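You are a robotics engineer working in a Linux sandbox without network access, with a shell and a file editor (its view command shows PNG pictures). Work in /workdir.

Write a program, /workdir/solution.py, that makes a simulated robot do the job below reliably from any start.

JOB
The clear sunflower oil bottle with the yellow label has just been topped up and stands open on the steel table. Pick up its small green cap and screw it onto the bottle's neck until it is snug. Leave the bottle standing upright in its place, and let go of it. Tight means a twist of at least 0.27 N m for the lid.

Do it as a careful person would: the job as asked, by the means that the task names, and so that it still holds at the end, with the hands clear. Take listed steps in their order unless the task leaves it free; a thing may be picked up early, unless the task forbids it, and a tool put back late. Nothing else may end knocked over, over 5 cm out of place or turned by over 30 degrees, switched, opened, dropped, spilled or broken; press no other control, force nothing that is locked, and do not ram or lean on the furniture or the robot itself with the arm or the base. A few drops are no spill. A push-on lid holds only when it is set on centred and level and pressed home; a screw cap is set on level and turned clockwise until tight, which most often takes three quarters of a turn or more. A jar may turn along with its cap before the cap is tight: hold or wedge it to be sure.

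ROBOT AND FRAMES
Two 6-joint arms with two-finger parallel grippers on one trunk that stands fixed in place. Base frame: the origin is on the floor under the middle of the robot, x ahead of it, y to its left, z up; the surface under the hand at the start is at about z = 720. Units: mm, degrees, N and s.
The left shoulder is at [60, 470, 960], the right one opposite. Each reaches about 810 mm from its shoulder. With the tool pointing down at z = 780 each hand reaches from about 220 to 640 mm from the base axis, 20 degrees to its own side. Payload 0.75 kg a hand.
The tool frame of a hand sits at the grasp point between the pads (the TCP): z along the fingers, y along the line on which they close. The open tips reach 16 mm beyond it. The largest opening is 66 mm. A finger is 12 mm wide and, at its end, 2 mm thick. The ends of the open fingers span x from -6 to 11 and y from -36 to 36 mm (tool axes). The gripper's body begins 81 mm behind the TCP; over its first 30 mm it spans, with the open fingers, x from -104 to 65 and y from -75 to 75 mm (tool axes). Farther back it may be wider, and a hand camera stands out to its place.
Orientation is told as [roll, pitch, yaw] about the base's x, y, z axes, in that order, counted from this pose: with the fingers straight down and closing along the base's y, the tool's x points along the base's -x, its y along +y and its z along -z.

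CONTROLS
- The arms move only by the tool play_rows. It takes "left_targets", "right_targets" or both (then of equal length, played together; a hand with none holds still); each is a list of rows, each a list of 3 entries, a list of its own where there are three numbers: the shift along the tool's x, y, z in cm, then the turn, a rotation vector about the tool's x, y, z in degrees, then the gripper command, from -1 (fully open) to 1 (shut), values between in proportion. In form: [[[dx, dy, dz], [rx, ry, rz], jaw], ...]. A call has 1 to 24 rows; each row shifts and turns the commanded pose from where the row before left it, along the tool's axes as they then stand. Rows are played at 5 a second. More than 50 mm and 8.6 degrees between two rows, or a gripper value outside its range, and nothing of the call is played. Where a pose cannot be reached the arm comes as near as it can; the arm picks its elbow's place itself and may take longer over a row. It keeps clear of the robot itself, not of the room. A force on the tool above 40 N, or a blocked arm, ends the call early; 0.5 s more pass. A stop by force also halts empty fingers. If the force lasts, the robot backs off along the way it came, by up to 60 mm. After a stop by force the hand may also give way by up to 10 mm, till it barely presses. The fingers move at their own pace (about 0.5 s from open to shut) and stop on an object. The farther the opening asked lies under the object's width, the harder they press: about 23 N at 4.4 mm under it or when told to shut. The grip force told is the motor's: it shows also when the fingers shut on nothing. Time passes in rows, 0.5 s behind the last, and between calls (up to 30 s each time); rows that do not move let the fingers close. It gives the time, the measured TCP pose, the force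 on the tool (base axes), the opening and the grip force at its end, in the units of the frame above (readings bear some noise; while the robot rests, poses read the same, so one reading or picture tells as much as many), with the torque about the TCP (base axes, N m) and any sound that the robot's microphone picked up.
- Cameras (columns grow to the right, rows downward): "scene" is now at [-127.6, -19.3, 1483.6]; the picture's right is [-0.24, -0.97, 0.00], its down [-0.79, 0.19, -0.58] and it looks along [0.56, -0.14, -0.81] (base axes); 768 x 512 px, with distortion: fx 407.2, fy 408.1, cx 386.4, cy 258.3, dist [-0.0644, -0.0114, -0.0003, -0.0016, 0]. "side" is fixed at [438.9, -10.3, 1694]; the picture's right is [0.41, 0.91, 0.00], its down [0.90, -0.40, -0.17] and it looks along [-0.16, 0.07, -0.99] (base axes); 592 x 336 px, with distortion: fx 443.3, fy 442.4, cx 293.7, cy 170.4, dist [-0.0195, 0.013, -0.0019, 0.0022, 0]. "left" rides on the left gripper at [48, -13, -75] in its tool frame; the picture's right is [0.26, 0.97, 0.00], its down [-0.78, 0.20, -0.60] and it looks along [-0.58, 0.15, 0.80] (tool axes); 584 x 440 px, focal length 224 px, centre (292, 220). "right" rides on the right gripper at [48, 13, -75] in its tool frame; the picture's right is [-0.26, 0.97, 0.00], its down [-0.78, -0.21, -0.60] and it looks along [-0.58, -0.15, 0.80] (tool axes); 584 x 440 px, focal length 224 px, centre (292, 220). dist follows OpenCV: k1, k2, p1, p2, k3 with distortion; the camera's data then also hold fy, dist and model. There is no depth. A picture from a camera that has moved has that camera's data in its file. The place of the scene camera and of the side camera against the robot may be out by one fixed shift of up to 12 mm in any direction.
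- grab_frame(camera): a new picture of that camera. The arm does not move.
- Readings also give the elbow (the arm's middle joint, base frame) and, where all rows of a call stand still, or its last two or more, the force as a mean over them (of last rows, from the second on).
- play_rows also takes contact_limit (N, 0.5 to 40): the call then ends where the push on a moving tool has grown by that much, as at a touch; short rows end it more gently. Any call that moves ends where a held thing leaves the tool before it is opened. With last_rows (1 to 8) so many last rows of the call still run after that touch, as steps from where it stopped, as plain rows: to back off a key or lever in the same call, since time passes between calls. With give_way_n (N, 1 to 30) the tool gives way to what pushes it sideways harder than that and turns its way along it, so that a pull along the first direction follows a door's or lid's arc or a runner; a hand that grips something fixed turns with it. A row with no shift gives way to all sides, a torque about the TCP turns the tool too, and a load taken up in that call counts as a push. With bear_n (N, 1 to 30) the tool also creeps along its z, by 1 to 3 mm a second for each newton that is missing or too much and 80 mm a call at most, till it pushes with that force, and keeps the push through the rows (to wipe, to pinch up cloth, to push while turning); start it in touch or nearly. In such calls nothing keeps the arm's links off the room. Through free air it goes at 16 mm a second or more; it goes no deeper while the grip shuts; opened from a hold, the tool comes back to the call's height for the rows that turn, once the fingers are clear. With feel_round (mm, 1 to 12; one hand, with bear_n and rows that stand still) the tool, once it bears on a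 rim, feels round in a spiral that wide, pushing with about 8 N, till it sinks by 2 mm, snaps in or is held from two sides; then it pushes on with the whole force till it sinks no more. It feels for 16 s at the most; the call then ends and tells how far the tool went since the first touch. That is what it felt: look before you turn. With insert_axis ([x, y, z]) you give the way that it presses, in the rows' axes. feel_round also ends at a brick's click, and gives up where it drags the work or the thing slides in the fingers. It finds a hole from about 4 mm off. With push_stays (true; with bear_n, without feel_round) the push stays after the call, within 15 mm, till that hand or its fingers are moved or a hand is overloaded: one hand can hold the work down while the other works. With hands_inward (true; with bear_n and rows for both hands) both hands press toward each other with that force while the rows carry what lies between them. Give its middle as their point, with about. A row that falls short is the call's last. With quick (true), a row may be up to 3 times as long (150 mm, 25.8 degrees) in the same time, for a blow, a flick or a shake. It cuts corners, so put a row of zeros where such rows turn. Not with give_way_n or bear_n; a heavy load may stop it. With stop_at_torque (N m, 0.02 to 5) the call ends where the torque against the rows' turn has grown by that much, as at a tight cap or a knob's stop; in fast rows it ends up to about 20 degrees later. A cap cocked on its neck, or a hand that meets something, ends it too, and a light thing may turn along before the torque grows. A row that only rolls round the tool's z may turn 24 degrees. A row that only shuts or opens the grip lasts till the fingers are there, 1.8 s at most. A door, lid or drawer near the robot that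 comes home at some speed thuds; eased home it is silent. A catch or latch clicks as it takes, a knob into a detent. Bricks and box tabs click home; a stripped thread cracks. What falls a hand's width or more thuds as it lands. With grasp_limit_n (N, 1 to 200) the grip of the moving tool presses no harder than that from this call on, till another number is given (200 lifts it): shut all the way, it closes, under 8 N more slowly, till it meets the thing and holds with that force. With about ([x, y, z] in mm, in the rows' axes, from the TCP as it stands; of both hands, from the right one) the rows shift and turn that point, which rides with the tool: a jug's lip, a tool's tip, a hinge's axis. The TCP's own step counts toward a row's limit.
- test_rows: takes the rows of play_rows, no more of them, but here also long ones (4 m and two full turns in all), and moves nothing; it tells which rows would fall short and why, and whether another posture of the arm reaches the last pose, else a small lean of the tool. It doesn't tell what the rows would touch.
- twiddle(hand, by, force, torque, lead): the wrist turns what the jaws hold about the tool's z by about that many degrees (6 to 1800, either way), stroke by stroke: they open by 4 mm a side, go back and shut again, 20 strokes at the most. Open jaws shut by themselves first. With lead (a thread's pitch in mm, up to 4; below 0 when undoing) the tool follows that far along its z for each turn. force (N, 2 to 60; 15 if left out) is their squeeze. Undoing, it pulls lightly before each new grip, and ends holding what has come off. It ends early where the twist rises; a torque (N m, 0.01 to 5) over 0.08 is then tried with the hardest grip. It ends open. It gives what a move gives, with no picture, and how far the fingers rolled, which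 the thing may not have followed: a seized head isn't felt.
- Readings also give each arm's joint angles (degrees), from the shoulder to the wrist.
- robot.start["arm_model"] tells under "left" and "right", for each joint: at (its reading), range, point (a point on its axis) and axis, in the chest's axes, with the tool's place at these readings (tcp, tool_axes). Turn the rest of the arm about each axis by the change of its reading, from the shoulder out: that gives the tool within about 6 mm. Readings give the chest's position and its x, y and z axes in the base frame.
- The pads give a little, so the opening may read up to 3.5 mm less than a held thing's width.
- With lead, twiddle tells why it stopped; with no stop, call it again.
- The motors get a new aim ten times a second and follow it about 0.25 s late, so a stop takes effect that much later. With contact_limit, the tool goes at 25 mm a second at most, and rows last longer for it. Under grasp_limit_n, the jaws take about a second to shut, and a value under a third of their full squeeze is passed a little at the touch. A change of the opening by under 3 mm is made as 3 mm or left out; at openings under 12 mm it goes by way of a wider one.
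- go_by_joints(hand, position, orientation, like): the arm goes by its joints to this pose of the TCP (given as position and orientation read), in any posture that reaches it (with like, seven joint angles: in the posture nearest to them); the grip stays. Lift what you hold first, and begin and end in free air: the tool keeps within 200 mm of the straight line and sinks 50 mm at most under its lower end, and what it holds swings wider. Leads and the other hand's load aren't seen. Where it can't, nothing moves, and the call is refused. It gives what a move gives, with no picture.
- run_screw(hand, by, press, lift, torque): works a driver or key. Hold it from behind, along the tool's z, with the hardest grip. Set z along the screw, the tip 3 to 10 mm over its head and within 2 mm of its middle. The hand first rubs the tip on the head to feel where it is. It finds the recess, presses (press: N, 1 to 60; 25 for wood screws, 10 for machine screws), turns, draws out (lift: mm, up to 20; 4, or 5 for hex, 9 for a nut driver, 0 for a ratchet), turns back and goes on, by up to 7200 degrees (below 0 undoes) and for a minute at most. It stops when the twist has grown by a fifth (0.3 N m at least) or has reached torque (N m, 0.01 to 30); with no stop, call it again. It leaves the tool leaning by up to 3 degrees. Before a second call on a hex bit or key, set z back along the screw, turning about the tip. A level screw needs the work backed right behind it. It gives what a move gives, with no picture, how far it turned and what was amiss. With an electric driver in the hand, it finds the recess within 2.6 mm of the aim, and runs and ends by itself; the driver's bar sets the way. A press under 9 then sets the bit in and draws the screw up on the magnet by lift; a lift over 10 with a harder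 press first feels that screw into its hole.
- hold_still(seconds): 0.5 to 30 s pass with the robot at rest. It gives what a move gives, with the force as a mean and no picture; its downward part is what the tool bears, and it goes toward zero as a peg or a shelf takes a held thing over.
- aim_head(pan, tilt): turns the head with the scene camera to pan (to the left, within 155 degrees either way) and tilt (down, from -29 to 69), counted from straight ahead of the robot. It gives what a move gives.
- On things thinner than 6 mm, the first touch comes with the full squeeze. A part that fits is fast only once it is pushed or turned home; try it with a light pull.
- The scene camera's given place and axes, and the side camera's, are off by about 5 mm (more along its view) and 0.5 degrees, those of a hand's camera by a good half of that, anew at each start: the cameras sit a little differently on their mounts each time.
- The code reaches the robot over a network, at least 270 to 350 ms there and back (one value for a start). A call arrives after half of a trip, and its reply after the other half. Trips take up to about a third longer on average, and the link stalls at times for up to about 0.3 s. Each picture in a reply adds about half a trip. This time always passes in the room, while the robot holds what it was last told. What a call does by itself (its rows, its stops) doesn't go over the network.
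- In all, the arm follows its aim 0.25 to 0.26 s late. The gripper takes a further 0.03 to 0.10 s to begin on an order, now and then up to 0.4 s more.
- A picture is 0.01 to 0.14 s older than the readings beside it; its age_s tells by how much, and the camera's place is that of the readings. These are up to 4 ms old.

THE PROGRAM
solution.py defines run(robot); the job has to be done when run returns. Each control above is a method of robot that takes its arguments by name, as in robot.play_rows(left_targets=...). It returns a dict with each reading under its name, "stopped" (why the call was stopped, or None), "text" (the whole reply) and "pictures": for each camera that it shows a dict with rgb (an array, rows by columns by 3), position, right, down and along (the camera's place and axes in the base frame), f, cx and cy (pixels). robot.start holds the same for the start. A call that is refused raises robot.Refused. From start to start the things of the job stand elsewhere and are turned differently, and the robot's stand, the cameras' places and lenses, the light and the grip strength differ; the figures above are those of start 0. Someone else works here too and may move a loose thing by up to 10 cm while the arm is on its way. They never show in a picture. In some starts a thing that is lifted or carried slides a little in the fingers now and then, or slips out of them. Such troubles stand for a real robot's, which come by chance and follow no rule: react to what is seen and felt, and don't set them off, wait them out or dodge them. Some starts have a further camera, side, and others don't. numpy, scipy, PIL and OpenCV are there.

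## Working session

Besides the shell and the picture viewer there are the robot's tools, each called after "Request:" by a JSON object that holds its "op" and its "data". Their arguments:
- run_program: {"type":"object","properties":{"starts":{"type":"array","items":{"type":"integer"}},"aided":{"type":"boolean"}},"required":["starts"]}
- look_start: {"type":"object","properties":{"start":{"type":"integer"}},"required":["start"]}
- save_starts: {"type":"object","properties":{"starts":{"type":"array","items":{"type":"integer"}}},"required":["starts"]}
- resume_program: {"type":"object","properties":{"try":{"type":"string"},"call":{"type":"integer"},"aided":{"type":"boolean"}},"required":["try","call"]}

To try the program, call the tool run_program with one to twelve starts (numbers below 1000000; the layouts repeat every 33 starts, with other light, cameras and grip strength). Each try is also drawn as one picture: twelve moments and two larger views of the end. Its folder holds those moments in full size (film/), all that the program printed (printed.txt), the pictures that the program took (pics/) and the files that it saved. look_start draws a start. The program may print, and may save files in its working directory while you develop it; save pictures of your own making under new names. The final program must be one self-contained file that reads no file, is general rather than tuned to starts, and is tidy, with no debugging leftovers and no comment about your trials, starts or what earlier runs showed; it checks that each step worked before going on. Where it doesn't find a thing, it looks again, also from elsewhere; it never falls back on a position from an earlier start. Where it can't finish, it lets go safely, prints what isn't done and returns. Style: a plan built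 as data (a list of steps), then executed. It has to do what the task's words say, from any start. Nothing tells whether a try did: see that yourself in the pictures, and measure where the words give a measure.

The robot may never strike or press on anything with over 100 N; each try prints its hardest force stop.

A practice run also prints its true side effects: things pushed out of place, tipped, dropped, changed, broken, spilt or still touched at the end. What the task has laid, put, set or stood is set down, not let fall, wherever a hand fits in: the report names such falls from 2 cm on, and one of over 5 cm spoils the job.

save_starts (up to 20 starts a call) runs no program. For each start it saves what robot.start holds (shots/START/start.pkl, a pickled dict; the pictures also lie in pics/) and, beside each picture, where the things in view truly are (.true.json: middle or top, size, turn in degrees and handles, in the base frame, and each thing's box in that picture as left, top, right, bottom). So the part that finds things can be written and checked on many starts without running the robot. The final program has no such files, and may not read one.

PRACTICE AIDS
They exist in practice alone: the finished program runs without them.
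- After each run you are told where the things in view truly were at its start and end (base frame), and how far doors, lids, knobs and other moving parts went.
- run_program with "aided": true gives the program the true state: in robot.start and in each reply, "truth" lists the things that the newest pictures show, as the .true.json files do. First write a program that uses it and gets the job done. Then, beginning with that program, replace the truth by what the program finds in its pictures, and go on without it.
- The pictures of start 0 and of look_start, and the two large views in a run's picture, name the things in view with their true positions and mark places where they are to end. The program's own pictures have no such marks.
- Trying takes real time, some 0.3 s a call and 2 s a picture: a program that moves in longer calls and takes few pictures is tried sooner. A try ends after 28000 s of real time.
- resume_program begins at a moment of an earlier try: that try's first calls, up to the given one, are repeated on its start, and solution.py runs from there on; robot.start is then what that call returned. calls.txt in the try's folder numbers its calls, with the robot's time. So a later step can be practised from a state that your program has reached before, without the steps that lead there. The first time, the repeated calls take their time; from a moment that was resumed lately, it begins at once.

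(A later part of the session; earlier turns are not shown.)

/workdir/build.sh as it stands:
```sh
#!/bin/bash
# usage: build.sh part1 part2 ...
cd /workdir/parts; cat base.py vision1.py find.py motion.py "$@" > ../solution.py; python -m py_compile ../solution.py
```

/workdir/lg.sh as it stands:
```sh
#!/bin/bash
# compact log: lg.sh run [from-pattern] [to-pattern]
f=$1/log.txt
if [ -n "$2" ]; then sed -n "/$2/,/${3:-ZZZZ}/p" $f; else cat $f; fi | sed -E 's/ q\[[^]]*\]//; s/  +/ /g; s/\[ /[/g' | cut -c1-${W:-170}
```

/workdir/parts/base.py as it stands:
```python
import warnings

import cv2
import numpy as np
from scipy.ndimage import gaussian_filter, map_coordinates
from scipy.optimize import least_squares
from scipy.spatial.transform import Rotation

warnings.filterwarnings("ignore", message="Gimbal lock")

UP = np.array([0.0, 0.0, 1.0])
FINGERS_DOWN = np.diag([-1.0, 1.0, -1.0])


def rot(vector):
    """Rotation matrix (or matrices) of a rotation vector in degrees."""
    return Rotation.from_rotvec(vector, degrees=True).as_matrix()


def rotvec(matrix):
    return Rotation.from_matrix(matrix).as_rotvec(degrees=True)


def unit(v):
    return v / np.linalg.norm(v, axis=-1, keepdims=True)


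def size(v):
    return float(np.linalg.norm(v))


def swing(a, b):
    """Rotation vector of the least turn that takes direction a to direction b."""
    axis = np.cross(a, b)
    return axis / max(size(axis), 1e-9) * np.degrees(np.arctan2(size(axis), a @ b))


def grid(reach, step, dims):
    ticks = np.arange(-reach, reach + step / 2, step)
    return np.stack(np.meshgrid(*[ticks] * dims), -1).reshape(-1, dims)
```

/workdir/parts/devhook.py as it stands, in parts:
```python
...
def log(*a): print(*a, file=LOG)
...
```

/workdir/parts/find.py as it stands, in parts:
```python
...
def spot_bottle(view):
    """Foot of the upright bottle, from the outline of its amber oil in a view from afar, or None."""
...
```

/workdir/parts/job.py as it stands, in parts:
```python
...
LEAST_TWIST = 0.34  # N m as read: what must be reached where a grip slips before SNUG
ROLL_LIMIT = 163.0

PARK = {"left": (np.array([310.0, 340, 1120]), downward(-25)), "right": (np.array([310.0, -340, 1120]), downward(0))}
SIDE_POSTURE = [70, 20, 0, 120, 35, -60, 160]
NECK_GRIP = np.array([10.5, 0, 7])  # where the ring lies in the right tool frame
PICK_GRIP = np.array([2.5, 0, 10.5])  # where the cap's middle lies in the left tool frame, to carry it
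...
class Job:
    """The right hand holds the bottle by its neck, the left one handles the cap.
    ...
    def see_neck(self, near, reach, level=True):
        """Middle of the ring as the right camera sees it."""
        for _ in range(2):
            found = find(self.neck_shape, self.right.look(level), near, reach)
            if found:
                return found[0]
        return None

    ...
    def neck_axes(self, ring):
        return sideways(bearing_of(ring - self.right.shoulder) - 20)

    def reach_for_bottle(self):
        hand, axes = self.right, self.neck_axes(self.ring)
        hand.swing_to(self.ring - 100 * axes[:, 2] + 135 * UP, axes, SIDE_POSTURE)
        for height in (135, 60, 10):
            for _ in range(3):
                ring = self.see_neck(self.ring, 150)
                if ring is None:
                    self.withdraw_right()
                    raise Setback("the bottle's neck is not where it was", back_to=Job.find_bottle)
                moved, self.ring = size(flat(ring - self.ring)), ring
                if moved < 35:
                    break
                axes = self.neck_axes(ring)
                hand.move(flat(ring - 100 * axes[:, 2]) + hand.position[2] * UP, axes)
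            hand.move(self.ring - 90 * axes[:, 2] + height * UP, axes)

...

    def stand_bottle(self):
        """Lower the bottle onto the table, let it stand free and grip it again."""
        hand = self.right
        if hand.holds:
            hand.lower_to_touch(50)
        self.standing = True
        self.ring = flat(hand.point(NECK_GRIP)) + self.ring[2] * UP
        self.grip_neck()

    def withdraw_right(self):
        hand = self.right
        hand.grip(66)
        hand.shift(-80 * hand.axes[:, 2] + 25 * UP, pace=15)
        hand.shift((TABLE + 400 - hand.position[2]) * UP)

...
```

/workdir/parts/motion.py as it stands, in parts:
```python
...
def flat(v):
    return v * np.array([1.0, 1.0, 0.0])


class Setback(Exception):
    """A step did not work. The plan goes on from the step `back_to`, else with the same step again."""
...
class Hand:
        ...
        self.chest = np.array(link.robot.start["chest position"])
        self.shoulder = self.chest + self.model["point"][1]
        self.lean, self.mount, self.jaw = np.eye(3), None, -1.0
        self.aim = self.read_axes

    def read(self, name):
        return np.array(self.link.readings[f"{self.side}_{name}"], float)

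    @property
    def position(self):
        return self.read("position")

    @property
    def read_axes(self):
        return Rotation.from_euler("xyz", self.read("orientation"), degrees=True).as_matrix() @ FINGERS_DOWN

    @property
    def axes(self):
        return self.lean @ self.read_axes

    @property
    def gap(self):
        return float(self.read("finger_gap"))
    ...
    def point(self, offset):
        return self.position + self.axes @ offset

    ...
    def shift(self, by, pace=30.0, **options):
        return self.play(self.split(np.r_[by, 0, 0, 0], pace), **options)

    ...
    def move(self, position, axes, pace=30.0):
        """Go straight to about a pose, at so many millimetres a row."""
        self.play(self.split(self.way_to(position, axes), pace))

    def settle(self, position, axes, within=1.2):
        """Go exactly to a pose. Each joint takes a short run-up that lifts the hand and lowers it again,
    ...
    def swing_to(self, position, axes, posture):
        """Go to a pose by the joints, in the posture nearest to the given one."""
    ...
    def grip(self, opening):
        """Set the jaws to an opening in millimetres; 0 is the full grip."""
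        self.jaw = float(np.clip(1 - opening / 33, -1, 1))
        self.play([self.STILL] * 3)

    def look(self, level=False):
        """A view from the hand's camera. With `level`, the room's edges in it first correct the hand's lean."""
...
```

View /workdir/viz/a.png

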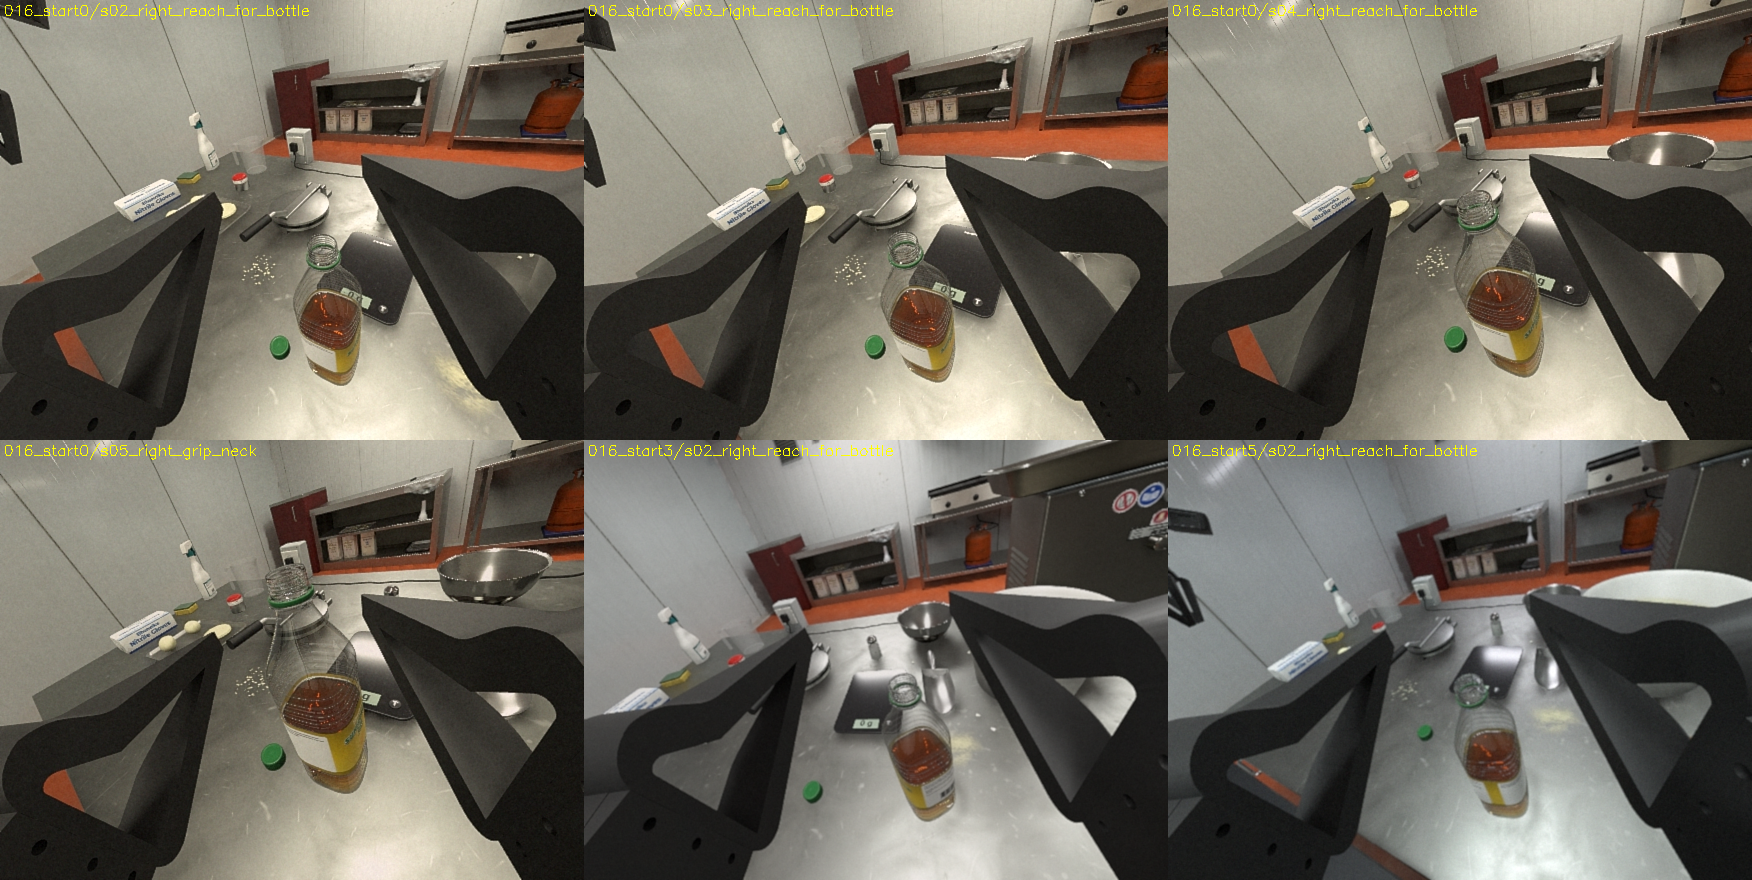

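```bash
cd /workdir && python - <<'EOF'
import re
s=open('parts/job.py').read()
a=s.index('    def reach_for_bottle(self):'); b=s.index('    def stand_bottle(self):')
new='''    def follow_bottle(self):
        """Take the bottle's place from the right camera. Returns how far it is from where it was thought to be."""
        foot = spot_bottle(self.right.look(level=True))
        if foot is None:
            self.withdraw_right()
            raise Setback("the bottle is not where it was", back_to=Job.find_bottle)
        moved = flat(foot - self.ring)
        self.ring = self.ring + moved
        return size(moved)

    def reach_for_bottle(self):
        hand, axes = self.right, self.neck_axes(self.ring)
        hand.swing_to(self.ring - 100 * axes[:, 2] + 135 * UP, axes, SIDE_POSTURE)
        for height in (65, 10):
            for _ in range(3):
                if self.follow_bottle() < 35:
                    break
                axes = self.neck_axes(self.ring)
                hand.move(flat(self.ring - 100 * axes[:, 2]) + hand.position[2] * UP, axes)
            hand.move(self.ring - 90 * axes[:, 2] + height * UP, axes)

    def grip_neck(self):
        """Open the jaws, centre them on the neck of the standing bottle and shut them."""
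        hand = self.right
        hand.grip(66)
        for attempt in range(8):
            ring = self.see_neck(self.ring, 40)
            if ring is None:
                self.follow_bottle()
            else:
                self.ring = ring
            axes = self.neck_axes(self.ring)
            off = (self.ring - hand.point(NECK_GRIP)) @ axes
            if ring is not None and (np.abs(off) < np.array([1.5, 2, 2.5]) * (1 if attempt < 4 else 2)).all():
                hand.grip(0)
                break
            stand_off = 45 * (ring is None or off[2] > 60 or abs(off[1]) > 12)
            if stand_off and off[2] < 35:
                hand.shift(-45 * hand.axes[:, 2])
            hand.settle(self.ring - axes @ NECK_GRIP - stand_off * axes[:, 2], axes, within=3 if stand_off else 1.5)
        if not hand.holds:
            raise Setback("the right hand has not got the bottle's neck")
        if self.home is None:
            self.home = self.ring

    def carry_bottle(self, spot):
        """Skim the bottle over the table to a spot and stand it there, gripped anew.

        The full bottle is all that the arm can lift. Far from the shoulder the table keeps a little of its weight."""
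        hand = self.right
        if not self.standing:
            self.stand_bottle()
        if not hand.holds:
            self.grip_neck()
        if size(flat(spot - self.ring)) < 8:
            return
        rest, in_hand = self.ring[2], NECK_GRIP
        self.standing = False
        hand.shift(30 * UP, pace=10)
        for _ in range(30):
            ring, spare = hand.point(in_hand), (MOST_PULL - hand.pull) / STIFFNESS
            way, rise = flat(spot - ring), min(rest + SKIM - ring[2], spare)
            if size(way) < 4:
                break
            step = way * min(1, 40 / size(way)) * (rise < 8)
            axes = self.neck_axes(ring + step)
            hand.move(ring + step + rise * UP - axes @ in_hand, axes, pace=10)
            ring = self.see_neck(hand.point(in_hand), 40, level=False)
            if ring is not None:
                in_hand = (ring - hand.position) @ hand.axes
            log('CARRY in_hand', in_hand, 'lift %.1f' % (hand.point(in_hand)[2] - rest))
            if not hand.holds or in_hand[0] < -6 or not -8 < in_hand[2] < 14:
                raise Setback("the bottle has slid in the fingers")
        self.stand_bottle()

'''
s=s[:a]+new+s[b:]
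s=s.replace('''ROLL_LIMIT = 163.0
''','''ROLL_LIMIT = 163.0
SKIM = 10.0  # height at which the bottle is carried
MOST_PULL = 20.0  # N as read while lifting, which includes the joints' friction
STIFFNESS = 0.5  # N for each millimetre that the hand trails its command
''')
open('parts/job.py','w').write(s)
m=open('parts/motion.py').read()
m=m.replace('''    @property
    def twist(self):''','''    @property
    def pull(self):
        """Upward force that the motors put on the tool."""
        return float(-self.read("force")[2])

    @property
    def twist(self):''')
open('parts/motion.py','w').write(m)
EOF
./build.sh devhook.py job.py
```

```text
(no output)
```

Request:
{"op": "run_program", "data": {"starts": [5,0,14], "aided": true}}

```text
start 5: the program ran to its end; ended at 271 s after 141 calls; force stops 0; side effects: none; picture: runs/017_start5/film.png
truly, at the start (base frame, mm): lid middle [410.0, 80.0, 729.0], turned -90.0 degrees; sunflower oil bottle middle [342.0, -138.0, 856.0], turned 104.0 degrees
truly, at the end (base frame, mm): lid middle [356.0, -126.0, 988.0], turned -99.0 degrees; sunflower oil bottle middle [356.0, -126.0, 856.0], turned 104.0 degrees
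truly, parts that move: kitchen scale tare button slides from 0 (shut) to 2 (open) mm: -0 at the start, -0 to -0 on the way, -0 at the end; right table drawer slides from 0 (shut) to 380 (open) mm: 0 at the start, 0 to 0 on the way, 0 at the end; middle table drawer slides from 0 (shut) to 380 (open) mm: 0 at the start, 0 to 0 on the way, 0 at the end; press plate turns from 0 (shut) to 112 (open) degrees: -0 at the start, -0 to -0 on the way, -0 at the end
Done: the cap took 0.49 N m.

start 0: the program ran to its end; ended at 255 s after 142 calls; force stops 0; side effects: none; picture: runs/017_start0/film.png
truly, at the start (base frame, mm): lid middle [410.0, 130.0, 729.0], turned -90.0 degrees; sunflower oil bottle middle [448.0, 41.0, 856.0], turned 6.0 degrees
truly, at the end (base frame, mm): lid middle [450.0, 45.0, 988.0], turned -117.0 degrees; sunflower oil bottle middle [450.0, 45.0, 856.0], turned -11.0 degrees; kitchen scale tare button middle [564.0, -5.0, 739.0], slid to -0.0 (shut 0.0, open 2.0)
truly, parts that move: kitchen scale tare button slides from 0 (shut) to 2 (open) mm: -0 at the start, -0 to -0 on the way, -0 at the end; right table drawer slides from 0 (shut) to 380 (open) mm: 0 at the start, 0 to 0 on the way, 0 at the end; middle table drawer slides from 0 (shut) to 380 (open) mm: 0 at the start, 0 to 0 on the way, 0 at the end; press plate turns from 0 (shut) to 112 (open) degrees: -0 at the start, -0 to -0 on the way, -0 at the end
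Done: the cap took 0.50 N m.

start 14: the program ran to its end; ended at 252 s after 145 calls; force stops 0; side effects: none; picture: runs/017_start14/film.png
truly, at the start (base frame, mm): lid middle [510.0, 130.0, 729.0], turned -90.0 degrees; sunflower oil bottle middle [532.0, 21.0, 856.0], turned -69.0 degrees
truly, at the end (base frame, mm): lid middle [531.0, 23.0, 988.0], turned -108.0 degrees; sunflower oil bottle middle [531.0, 23.0, 856.0], turned -79.0 degrees; kitchen scale tare button middle [664.0, -5.0, 739.0], slid to -0.0 (shut 0.0, open 2.0)
truly, parts that move: kitchen scale tare button slides from 0 (shut) to 2 (open) mm: -0 at the start, -0 to -0 on the way, -0 at the end; right table drawer slides from 0 (shut) to 380 (open) mm: 0 at the start, 0 to 0 on the way, 0 at the end; middle table drawer slides from 0 (shut) to 380 (open) mm: 0 at the start, 0 to 0 on the way, 0 at the end; press plate turns from 0 (shut) to 112 (open) degrees: -0 at the start, -0 to -0 on the way, -0 at the end
Done: the cap took 0.53 N m.
```

```bash
cd /workdir && W=190 ./lg.sh runs/017_start5 "== find_cap" | grep -v "TEXT" 
```

```text
== find_cap
 #23 t41.7 pr left=3 l p[311.4 339. 1117.3] F[4. -2. 0.8] T[0. -0.02 0.04] gap 66.0/0.0 
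 #24 t42.7 pr left=1 l p[310.9 340.2 1117.6] F[5.2 -0.7 -2.7] T[-0.22 -0.26 -0.01] gap 66.0/0.1 
 #25 t44.0 aim_head pan=0 tilt=52 
 #26 s09_scene_find_cap.pkl [('lid', [410.0, 80.0, 729.0], -90.0, 0), ('sun', [342.0, -138.0, 857.0], 104.0, 0)]
== make_room
== pick_cap
 #27 t46.0 pr left=3 l p[337.8 305.8 1124.5] F[-10.4 6.8 -9. ] T[0.11 0.18 0.02] gap 66.0/0.1 
 #28 t48.6 pr left=9 l p[351. 293.8 864.2] F[1.2 -1.3 6.3] T[0.25 0.24 -0.07] gap 66.0/0.0 
 #29 t51.8 pr left=12 l p[409.2 81.5 851.1] F[-13.2 15.5 0. ] T[-0.3 -0.22 0.02] gap 66.0/0.0 
 #30 s10_left_pick_cap.pkl [('lid', [410.0, 80.0, 729.0], -90.0, 0), ('sun', [342.0, -138.0, 857.0], 104.0, 0)]
 #31 t55.7 pr left=12 l p[420.8 88.4 788.2] F[-4.6 5.3 4.3] T[0.3 0.09 -0.06] gap 66.0/0.0 
 #32 t58.7 pr left=11 l p[418.9 89.1 787.7] F[-0.3 -0.8 4.6] T[0.01 -0.09 -0.01] gap 66.0/0.0 
 #33 s11_left_pick_cap.pkl [('lid', [410.0, 80.0, 729.0], -90.0, 0), ('sun', [342.0, -138.0, 857.0], 104.0, 0)]
 #34 t62.5 pr left=11 l p[413.6 87. 735.4] F[-8.5 11.5 5.4] T[-0.02 -0.02 -0.02] gap 66.0/0.1 
 #35 t65.7 pr left=12 l p[417. 82.1 741.3] F[1.8 -1. 4.5] T[0.38 0.18 -0.03] gap 66.0/0.1 
 #36 t68.7 pr left=11 l p[411. 84.2 736. ] F[-7.5 8.8 4.8] T[0.1 -0.06 -0.08] gap 66.0/0.0 
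 #37 t71.9 pr left=12 l p[413.9 83.4 739.1] F[1.2 -0.8 3.9] T[0.16 0.18 0.04] gap 66.0/0.0 
 #38 s12_left_pick_cap.pkl [('lid', [410.0, 80.0, 729.0], -90.0, 0), ('sun', [342.0, -138.0, 857.0], 104.0, 0)]
 #39 t74.1 pr left=3 l p[413.7 83.6 738.8] F[2. -2. 4.5] T[0.18 0.33 0.02] gap 34.8/33.1 
 #40 t75.9 pr left=5 l p[405.8 92. 812.9] F[-0.1 0.3 -8.9] T[-0.18 -0.31 -0.03] gap 35.2/32.6 
 #41 t78.3 pr left=8 l p[347.2 292.1 852. ] F[11.6 -8.6 -3.4] T[0.23 0.3 0. ] gap 34.8/32.9 
== bring_bottle
 #42 t79.7 pr right=3 r p[340.8 -135.4 958.4] F[2.1 7.7 -20. ] T[0.19 -0.33 -0.02] gap 31.9/28.2 
 #43 t81.4 pr right=4 r p[332.1 -98.8 969.1] F[-3.1 -11. 2.8] T[-0.29 0.46 0.06] gap 31.9/28.6 
 #44 s13_right_bring_bottle.pkl [('lid', [344.0, 289.0, 842.0], -90.0, 2), ('sun', [335.0, -98.0, 874.0], 108.0, 3)]
CARRY in_hand [11. -1.3 8.1] lift 17.3
 #45 t83.8 pr right=5 r p[322.3 -61.7 963.7] F[-4.5 -12.6 -0.5] T[0.26 -0.18 -0.34] gap 31.9/28.7 
 #46 s14_right_bring_bottle.pkl [('lid', [344.0, 289.0, 842.0], -90.0, 2), ('sun', [325.0, -61.0, 868.0], 111.0, 2)]
CARRY in_hand [10.7 -0.7 7.5] lift 11.6
 #47 t86.1 pr right=4 r p[313.5 -22.2 959.5] F[-4.7 -14.1 -0.6] T[0.21 -0.12 -0.27] gap 31.9/28.4 
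 #48 s15_right_bring_bottle.pkl [('lid', [344.0, 289.0, 842.0], -90.0, 2), ('sun', [316.0, -22.0, 864.0], 114.0, 2)]
CARRY in_hand [10.4 -1.3 7.9] lift 7.1
 #49 t88.3 pr right=4 r p[304.3 16.6 960.3] F[-4.5 -13.4 -0.1] T[0.26 -0.16 -0.31] gap 31.9/28.1 
 #50 s16_right_bring_bottle.pkl [('lid', [344.0, 289.0, 842.0], -90.0, 2), ('sun', [307.0, 18.0, 865.0], 117.0, 2)]
CARRY in_hand [11.2 -0.5 6.8] lift 8.6
 #51 t90.5 pr right=4 r p[296. 49.3 958.3] F[-4.7 -15.6 -0.7] T[0.23 -0.1 -0.36] gap 31.9/28.2 
 #52 s17_right_bring_bottle.pkl [('lid', [344.0, 289.0, 842.0], -90.0, 2), ('sun', [299.0, 51.0, 863.0], 119.0, 2)]
CARRY in_hand [11.4 -0.1 6.5] lift 6.9
 #53 t93.2 pr right=6 r p[295. 51.6 952.5] F[-3. -10.4 5.7] T[-0.52 0.31 0.04] gap 31.9/28.9 
 #54 t95.5 pr right=17 contact_limit=7 r p[295.2 54.2 951.8] F[1.5 2.1 -2.4] T[0.11 -0.17 0.04] gap 31.9/28.0 stopped in row 7 (right hand): the force on the tool changed by as much as was a
 #55 t97.1 pr right=3 r p[295.3 54.1 951.4] F[-0.4 0.6 -2.1] T[0.23 -0.26 -0.09] gap 65.8/0.0 
 #56 s18_right_bring_bottle.pkl [('lid', [344.0, 290.0, 843.0], -90.0, 2), ('sun', [298.0, 55.0, 856.0], 119.0, 0)]
 #57 t101.0 pr right=11 r p[298.6 58.5 963.3] F[1.3 1.3 5.1] T[-0.07 0.03 0.15] gap 65.8/0.1 
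 #58 t104.0 pr right=11 r p[295.6 59.5 951.1] F[0.9 0.2 5.7] T[-0.28 0.26 0.18] gap 65.8/0.1 
 #59 t107.0 pr right=11 r p[296.7 58.2 952.6] F[1.3 3. 6. ] T[-0.25 0.34 0.08] gap 65.8/0.0 
 #60 s19_right_bring_bottle.pkl [('lid', [344.0, 290.0, 843.0], -90.0, 2), ('sun', [298.0, 55.0, 856.0], 119.0, 0)]
 #61 t109.7 pr right=3 r p[296.3 58.1 952.1] F[0.1 -2.4 4.4] T[-0.1 -0.1 0.09] gap 31.9/32.5 
== bring_cap
 #62 t112.2 pr left=8 l p[348.9 298.9 1063.6] F[1.3 -0.9 -8.4] T[-0.09 -0.34 0. ] gap 34.8/32.5 
 #63 t115.2 pr left=11 l p[300.8 67.3 1081.1] F[-11.5 19.4 -12.5] T[-0.29 -0.23 0.05] gap 34.8/32.6 
 #64 t118.2 pr left=11 l p[297.7 60.2 1030.4] F[-8.2 17. -7.2] T[-0.22 -0.24 -0.01] gap 34.8/33.1 
== set_cap_on
 #65 s20_right_set_cap_on.pkl [('lid', [290.0, 57.0, 1021.0], -180.0, 1), ('sun', [298.0, 55.0, 857.0], 119.0, 0)]
 #66 s21_right_set_cap_on.pkl [('lid', [290.0, 56.0, 1021.0], -180.0, 1), ('sun', [298.0, 55.0, 857.0], 119.0, 0)]
CAP off [-8. 0.2 47. ] turn [0.5 -0.8 0. ]
 #67 t122.4 pr left=11 l p[304.5 59.1 1023.5] F[1.4 -0.8 6. ] T[0.41 0.1 0.04] gap 34.8/32.9 
 #68 t125.4 pr left=11 l p[305.5 59.5 1019. ] F[-1.9 5. 1.8] T[-0.06 0.05 -0.03] gap 34.8/32.8 
 #69 t128.4 pr left=11 l p[305.9 60.4 1021.6] F[2.4 -2.5 6.6] T[0.4 0.17 -0.03] gap 34.8/33.0 
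 #70 t131.5 pr left=11 l p[305.4 59.9 1017.9] F[-7.5 15.7 -5.7] T[-0.34 -0.17 -0.04] gap 34.6/32.6 
 #71 t134.5 pr left=11 l p[306.4 60.9 1021.9] F[2.1 -1.5 6.5] T[0.42 0.12 0.03] gap 34.6/33.2 
 #72 s22_right_set_cap_on.pkl [('lid', [299.0, 57.0, 1013.0], 178.0, 0), ('sun', [298.0, 55.0, 856.0], 119.0, 0)]
CAP off [0.8 1.7 37.8] turn [0.9 -1.4 0. ]
 #73 t138.1 pr left=11 l p[304.3 60.4 1019.6] F[-5.3 12.1 -2.7] T[0.24 -0.02 -0.02] gap 34.6/32.1 
 #74 t141.1 pr left=11 l p[305.2 56.6 1022.9] F[1. -2.1 7. ] T[0.42 0.08 0.04] gap 34.6/32.5 
 #75 t144.1 pr left=11 l p[306.8 60.2 1020.5] F[-0.5 1.3 3.6] T[0.29 0.06 0. ] gap 34.6/33.2 
 #76 t147.2 pr left=11 l p[304.4 58.7 1022.7] F[0.7 -0.7 6.6] T[0.39 0.09 0.04] gap 34.6/32.3 
 #77 t150.2 pr left=11 l p[304.8 59.1 1019.6] F[-1.8 6.7 0.6] T[-0.17 -0.04 -0.06] gap 34.6/32.6 
 #78 s23_right_set_cap_on.pkl [('lid', [298.0, 56.0, 1010.0], 178.0, 2), ('sun', [298.0, 55.0, 857.0], 119.0, 0)]
CAP off [-0.5 -0.1 35.2] turn [-0.6 -0.2 0. ]
 #79 t154.6 pr left=15 l p[304.8 58.9 1000. ] F[6. -8.5 14.6] T[0.27 0.52 0.07] gap 34.6/32.5 
 #80 s24_right_set_cap_on.pkl [('lid', [297.0, 55.0, 991.0], 179.0, 0), ('sun', [298.0, 55.0, 857.0], 119.0, 0)]
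CAP off [-0.8 -0.9 16.5] turn [1. -0.6 0. ]
 #81 t156.2 pr left=1 l p[304.6 58.9 1000. ] F[-5.6 10.5 -4.6] T[-0.49 -0.15 -0.03] gap 34.6/32.7 
 #82 t157.6 pr left=3 l p[304.1 59.4 1000.5] F[-9.8 19.5 -7. ] T[-0.28 -0.26 -0.02] gap 47.7/0.1 
== screw_cap
 #83 t159.0 pr left=3 l p[304.1 59.2 1000.6] F[-8.3 16.6 -5.7] T[-0.28 -0.27 -0.01] gap 47.7/0.1 
 #84 t160.0 pr left=1 l p[303.8 59.1 1023.2] F[-10.3 18.4 -6.7] T[-0.29 -0.25 -0.03] gap 47.7/0.0 
 #85 t161.0 pr left=1 l p[304.5 57.4 1022.2] F[2.6 -4.8 7.4] T[0.44 0.06 0.06] gap 47.7/0.1 
 #86 t164.2 pr left=12 l p[304.5 57.9 1018.9] F[5.1 -8.9 5.7] T[0.4 0.11 0.02] gap 47.7/0.1 
 #87 s25_left_screw_cap.pkl [('lid', [298.0, 55.0, 991.0], 179.0, 0), ('sun', [298.0, 55.0, 857.0], 119.0, 0)]
GRIP off [-0.6 -1. 17.4] lean [-3.4 2.4 0. ] tilt [-0.2 -1.3 0. ]
 #88 t168.1 pr left=11 l p[306.9 60. 1008.1] F[1.8 -1.1 6.3] T[0.4 0.18 -0.01] gap 47.7/0.0 
 #89 t171.1 pr left=11 l p[310.9 62.9 1013.5] F[5.7 -0.4 22. ] T[0.32 0.6 -0.1 ] gap 46.9/0.1 
 #90 t174.1 pr left=11 l p[299.5 55.4 988. ] F[-2.6 7.1 1.4] T[0.06 -0.1 0.02] gap 47.9/0.5 
 #91 t177.3 pr left=12 l p[305.2 57.7 997.7] F[4.7 -6.3 6.4] T[0.42 0.1 0.01] gap 47.7/0.1 
 #92 t180.3 pr left=11 l p[304.8 58.9 1006.9] F[2.8 0.2 6.6] T[0.41 0.11 0. ] gap 47.7/0.1 
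 #93 s26_left_screw_cap.pkl [('lid', [298.0, 55.0, 991.0], 179.0, 0), ('sun', [298.0, 55.0, 857.0], 119.0, 0)]
GRIP off [0.2 -0.2 5. ] lean [-3.9 2.6 0. ] tilt [0.6 0.2 -0. ]
 #94 t184.1 pr left=11 l p[303.4 59.5 998.1] F[-11.3 18.4 -7.3] T[-0.29 -0.29 0. ] gap 47.7/0.1 
 #95 t187.1 pr left=11 l p[306.1 57.4 1003.3] F[-2.4 6.2 -0.3] T[-0.07 -0.16 -0.03] gap 47.7/0.1 
 #96 t190.1 pr left=11 l p[303.7 58.2 1003.6] F[-2.4 1.3 3.1] T[0.08 -0.07 0.03] gap 47.7/0.0 
 #97 t193.3 pr left=11 l p[305.5 58.8 998.7] F[-8.8 15.4 -4.9] T[-0.25 -0.22 -0.07] gap 47.7/0.1 
 #98 t196.3 pr left=11 l p[306.2 58.5 1000. ] F[-1.4 3.5 1.5] T[0.22 -0.02 0.01] gap 47.7/0.0 
 #99 s27_left_screw_cap.pkl [('lid', [298.0, 55.0, 991.0], 179.0, 0), ('sun', [298.0, 55.0, 857.0], 119.0, 0)]
GRIP off [0.2 1. -1.8] lean [-3.9 2.6 0. ] tilt [-0. -0.2 0. ]
 #100 t199.9 pr left=11 l p[305.7 58.8 1003.1] F[3. -4. 5.6] T[0.42 0.1 0.04] gap 47.7/0.1 
 #101 t202.9 pr left=11 l p[305.8 59.2 1002.7] F[-5.7 13. -2.7] T[0.02 -0.1 -0.01] gap 47.7/0.1 
 #102 t205.9 pr left=11 l p[303.3 57.3 1002.9] F[1.4 -4. 6.3] T[0.38 0.1 -0.01] gap 47.7/0.1 
 #103 t208.9 pr left=11 l p[306.3 59.2 1003.3] F[1.7 -1.6 6.7] T[0.38 0.13 -0.01] gap 47.7/0.1 
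 #104 t212.0 pr left=11 l p[305.8 58.2 1001.7] F[2. -2.1 6.7] T[0.42 0.08 0.03] gap 47.7/0.0 
 #105 s28_left_screw_cap.pkl [('lid', [298.0, 55.0, 991.0], 179.0, 0), ('sun', [298.0, 55.0, 857.0], 119.0, 0)]
GRIP off [-0.1 0.5 -0.3] lean [-3.9 2.6 0. ] tilt [0.1 0. -0. ]
 #106 t214.1 pr left=3 l p[305.3 58.3 1001.2] F[3. -4.3 9.2] T[0.19 -0.04 -0.01] gap 35.2/32.8 
 #107 t215.1 pr left=1 l p[305.3 58.3 1001.1] F[7.1 -13. 18.6] T[0.49 0.28 0.03] gap 35.2/32.3 
 #108 t218.6 pr left=12 stop_at_torque=0.15 l p[304.4 58.3 1000.1] F[-7.6 13.2 5. ] T[0.18 0.01 0.04] gap 35.2/32.6 
TWIST 0.03 at -67
 #109 t221.8 pr left=12 stop_at_torque=0.15 l p[306.1 58.9 999.1] F[5.8 -7.7 15.2] T[0.49 0. 0.1 ] gap 35.2/32.4 
TWIST 0.08 at 29
 #110 t224.6 pr left=12 stop_at_torque=0.15 l p[306.7 58.1 998.5] F[2.8 -3.8 2.8] T[-0.21 0.01 -0.46] gap 35.2/33.0 stopped in row 10 (left hand): the torque grew by the amount asked; the co
TWIST -0.45 at 98
 #111 t225.6 pr left=1 l p[306.9 57.9 998.5] F[-2.6 2.9 -2.1] T[-0.16 -0.1 0.4 ] gap 35.2/33.2 
TWIST 0.41 at 98
 #112 t226.8 pr left=1 l p[307.2 57.6 998.5] F[4.8 -12.1 6.7] T[0.04 0.11 0.5 ] gap 35.2/33.1 
TWIST 0.49 at 102
== withdraw_left
 #113 t227.8 pr left=1 l p[307.2 57.6 998.6] F[-0.6 0.8 -1.7] T[-0.26 -0.32 0.05] gap 35.2/32.9 
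 #114 t228.9 pr left=1 l p[305.4 58.4 999. ] F[-10.6 18. -16.9] T[-0.51 -0.56 0.11] gap 35.2/32.6 
 #115 t230.5 pr left=3 l p[305.5 58.6 999.5] F[-0.8 0.8 -2.8] T[-0.17 -0.06 0.02] gap 50.2/0.1 
 #116 t232.3 pr left=5 l p[305.8 57.4 1083.6] F[-13.3 21.6 -12.6] T[-0.35 -0.09 -0.02] gap 50.2/0.0 
 #117 t234.3 pr left=6 l p[306.1 58.1 1081.2] F[3.6 -6.3 6. ] T[0.23 0.22 -0.01] gap 50.2/0.0 
 #118 t237.1 pr left=10 l p[302.8 337.8 1114.6] F[10.8 -7.1 4.8] T[-0.29 -0.26 -0.03] gap 50.2/0.1 
== check_seat
 #119 s29_right_check_seat.pkl [('lid', [297.0, 55.0, 988.0], -84.0, 1), ('sun', [296.0, 56.0, 857.0], 119.0, 1)]
SEAT (array([-0. , -0. , 13.6]), array([0.4, -0.9, 0. ]))
== put_bottle_back
 #120 t239.1 pr right=3 r p[296. 57.2 953.2] F[2. 9. -18.] T[0.32 -0.3 -0.11] gap 31.8/33.3 
 #121 t240.7 pr right=4 r p[304.9 20.9 957.5] F[3.6 17.3 -16.8] T[-0.31 0.44 0.04] gap 31.8/33.2 
 #122 s30_right_put_bottle_back.pkl [('lid', [305.0, 16.0, 993.0], -85.0, 2), ('sun', [307.0, 19.0, 862.0], 117.0, 2)]
CARRY in_hand [9.6 -0.2 5.6] lift 3.4
 #123 t243.1 pr right=5 r p[314.7 -16.8 967.5] F[4.4 16.1 -17.2] T[-0.33 0.34 0.21] gap 31.8/32.7 
 #124 s31_right_put_bottle_back.pkl [('lid', [314.0, -22.0, 1004.0], -88.0, 2), ('sun', [319.0, -19.0, 873.0], 114.0, 2)]
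CARRY in_hand [10. 0.3 6.3] lift 13.9
 #125 t245.3 pr right=4 r p[323.9 -55.7 965.1] F[4.8 14.7 -16.8] T[-0.29 0.41 0.12] gap 31.8/33.6 
 #126 s32_right_put_bottle_back.pkl [('lid', [323.0, -62.0, 1002.0], -92.0, 3), ('sun', [328.0, -58.0, 871.0], 111.0, 3)]
CARRY in_hand [12. 0.1 5. ] lift 13.5
 #127 t247.6 pr right=4 r p[336. -94.1 964.9] F[6.9 12.8 -17.9] T[-0.19 0.21 0.15] gap 31.8/33.0 
 #128 s33_right_put_bottle_back.pkl [('lid', [334.0, -101.0, 1001.0], -95.0, 3), ('sun', [340.0, -98.0, 870.0], 107.0, 3)]
CARRY in_hand [9.5 0.7 5.8] lift 10.8
 #129 t249.8 pr right=4 r p[342.1 -132.2 964.8] F[5.8 13.4 -17. ] T[-0.28 0.37 0.24] gap 31.8/32.6 
 #130 s34_right_put_bottle_back.pkl [('lid', [339.0, -139.0, 1001.0], -99.0, 3), ('sun', [345.0, -136.0, 870.0], 104.0, 3)]
CARRY in_hand [10.1 -0.2 6.1] lift 11.3
 #131 t252.4 pr right=6 r p[342.6 -134.2 965.1] F[0.5 3.1 3.8] T[-0.29 0.55 -0.06] gap 31.8/32.9 
 #132 t254.9 pr right=17 contact_limit=7 r p[342.3 -133.5 952.7] F[1.7 3.7 -5.7] T[0.35 -0.43 -0.07] gap 31.8/32.9 stopped in row 9 (right hand): the force on the tool changed by as much as 
 #133 t256.5 pr right=3 r p[342.4 -133.3 950.2] F[0.7 6.3 -7.6] T[0.15 -0.3 -0.05] gap 65.8/0.0 
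 #134 s35_right_put_bottle_back.pkl [('lid', [356.0, -126.0, 988.0], -98.0, 0), ('sun', [356.0, -126.0, 857.0], 104.0, 0)]
 #135 t260.4 pr right=11 r p[359.6 -119.4 959.7] F[2.5 0.2 6.9] T[-0.08 0.01 0.1 ] gap 65.8/0.0 
 #136 t263.2 pr right=10 r p[356.7 -120.4 950.7] F[3.9 1.3 7.6] T[-0.23 0.33 0.23] gap 65.8/0.1 
 #137 s36_right_put_bottle_back.pkl [('lid', [356.0, -126.0, 988.0], -98.0, 0), ('sun', [356.0, -126.0, 856.0], 104.0, 0)]
 #138 t265.7 pr right=3 r p[357.2 -121.5 949.9] F[0.5 -1.7 2.1] T[0.15 -0.17 0.12] gap 33.1/32.8 
== withdraw_right
 #139 t267.3 pr right=3 r p[356.7 -121.6 949.1] F[0.5 -1.5 7.4] T[-0.18 0.35 0.19] gap 66.0/0.0 
 #140 t269.3 pr right=6 r p[288.3 -157.8 966.2] F[4.5 10.9 -10.6] T[-0.2 0.3 0.22] gap 66.0/0.1 
 #141 t271.3 pr right=6 r p[287.3 -158.6 1115.2] F[-0.5 3.2 -9.1] T[0.07 -0.27 -0.26] gap 66.0/0.0 
```

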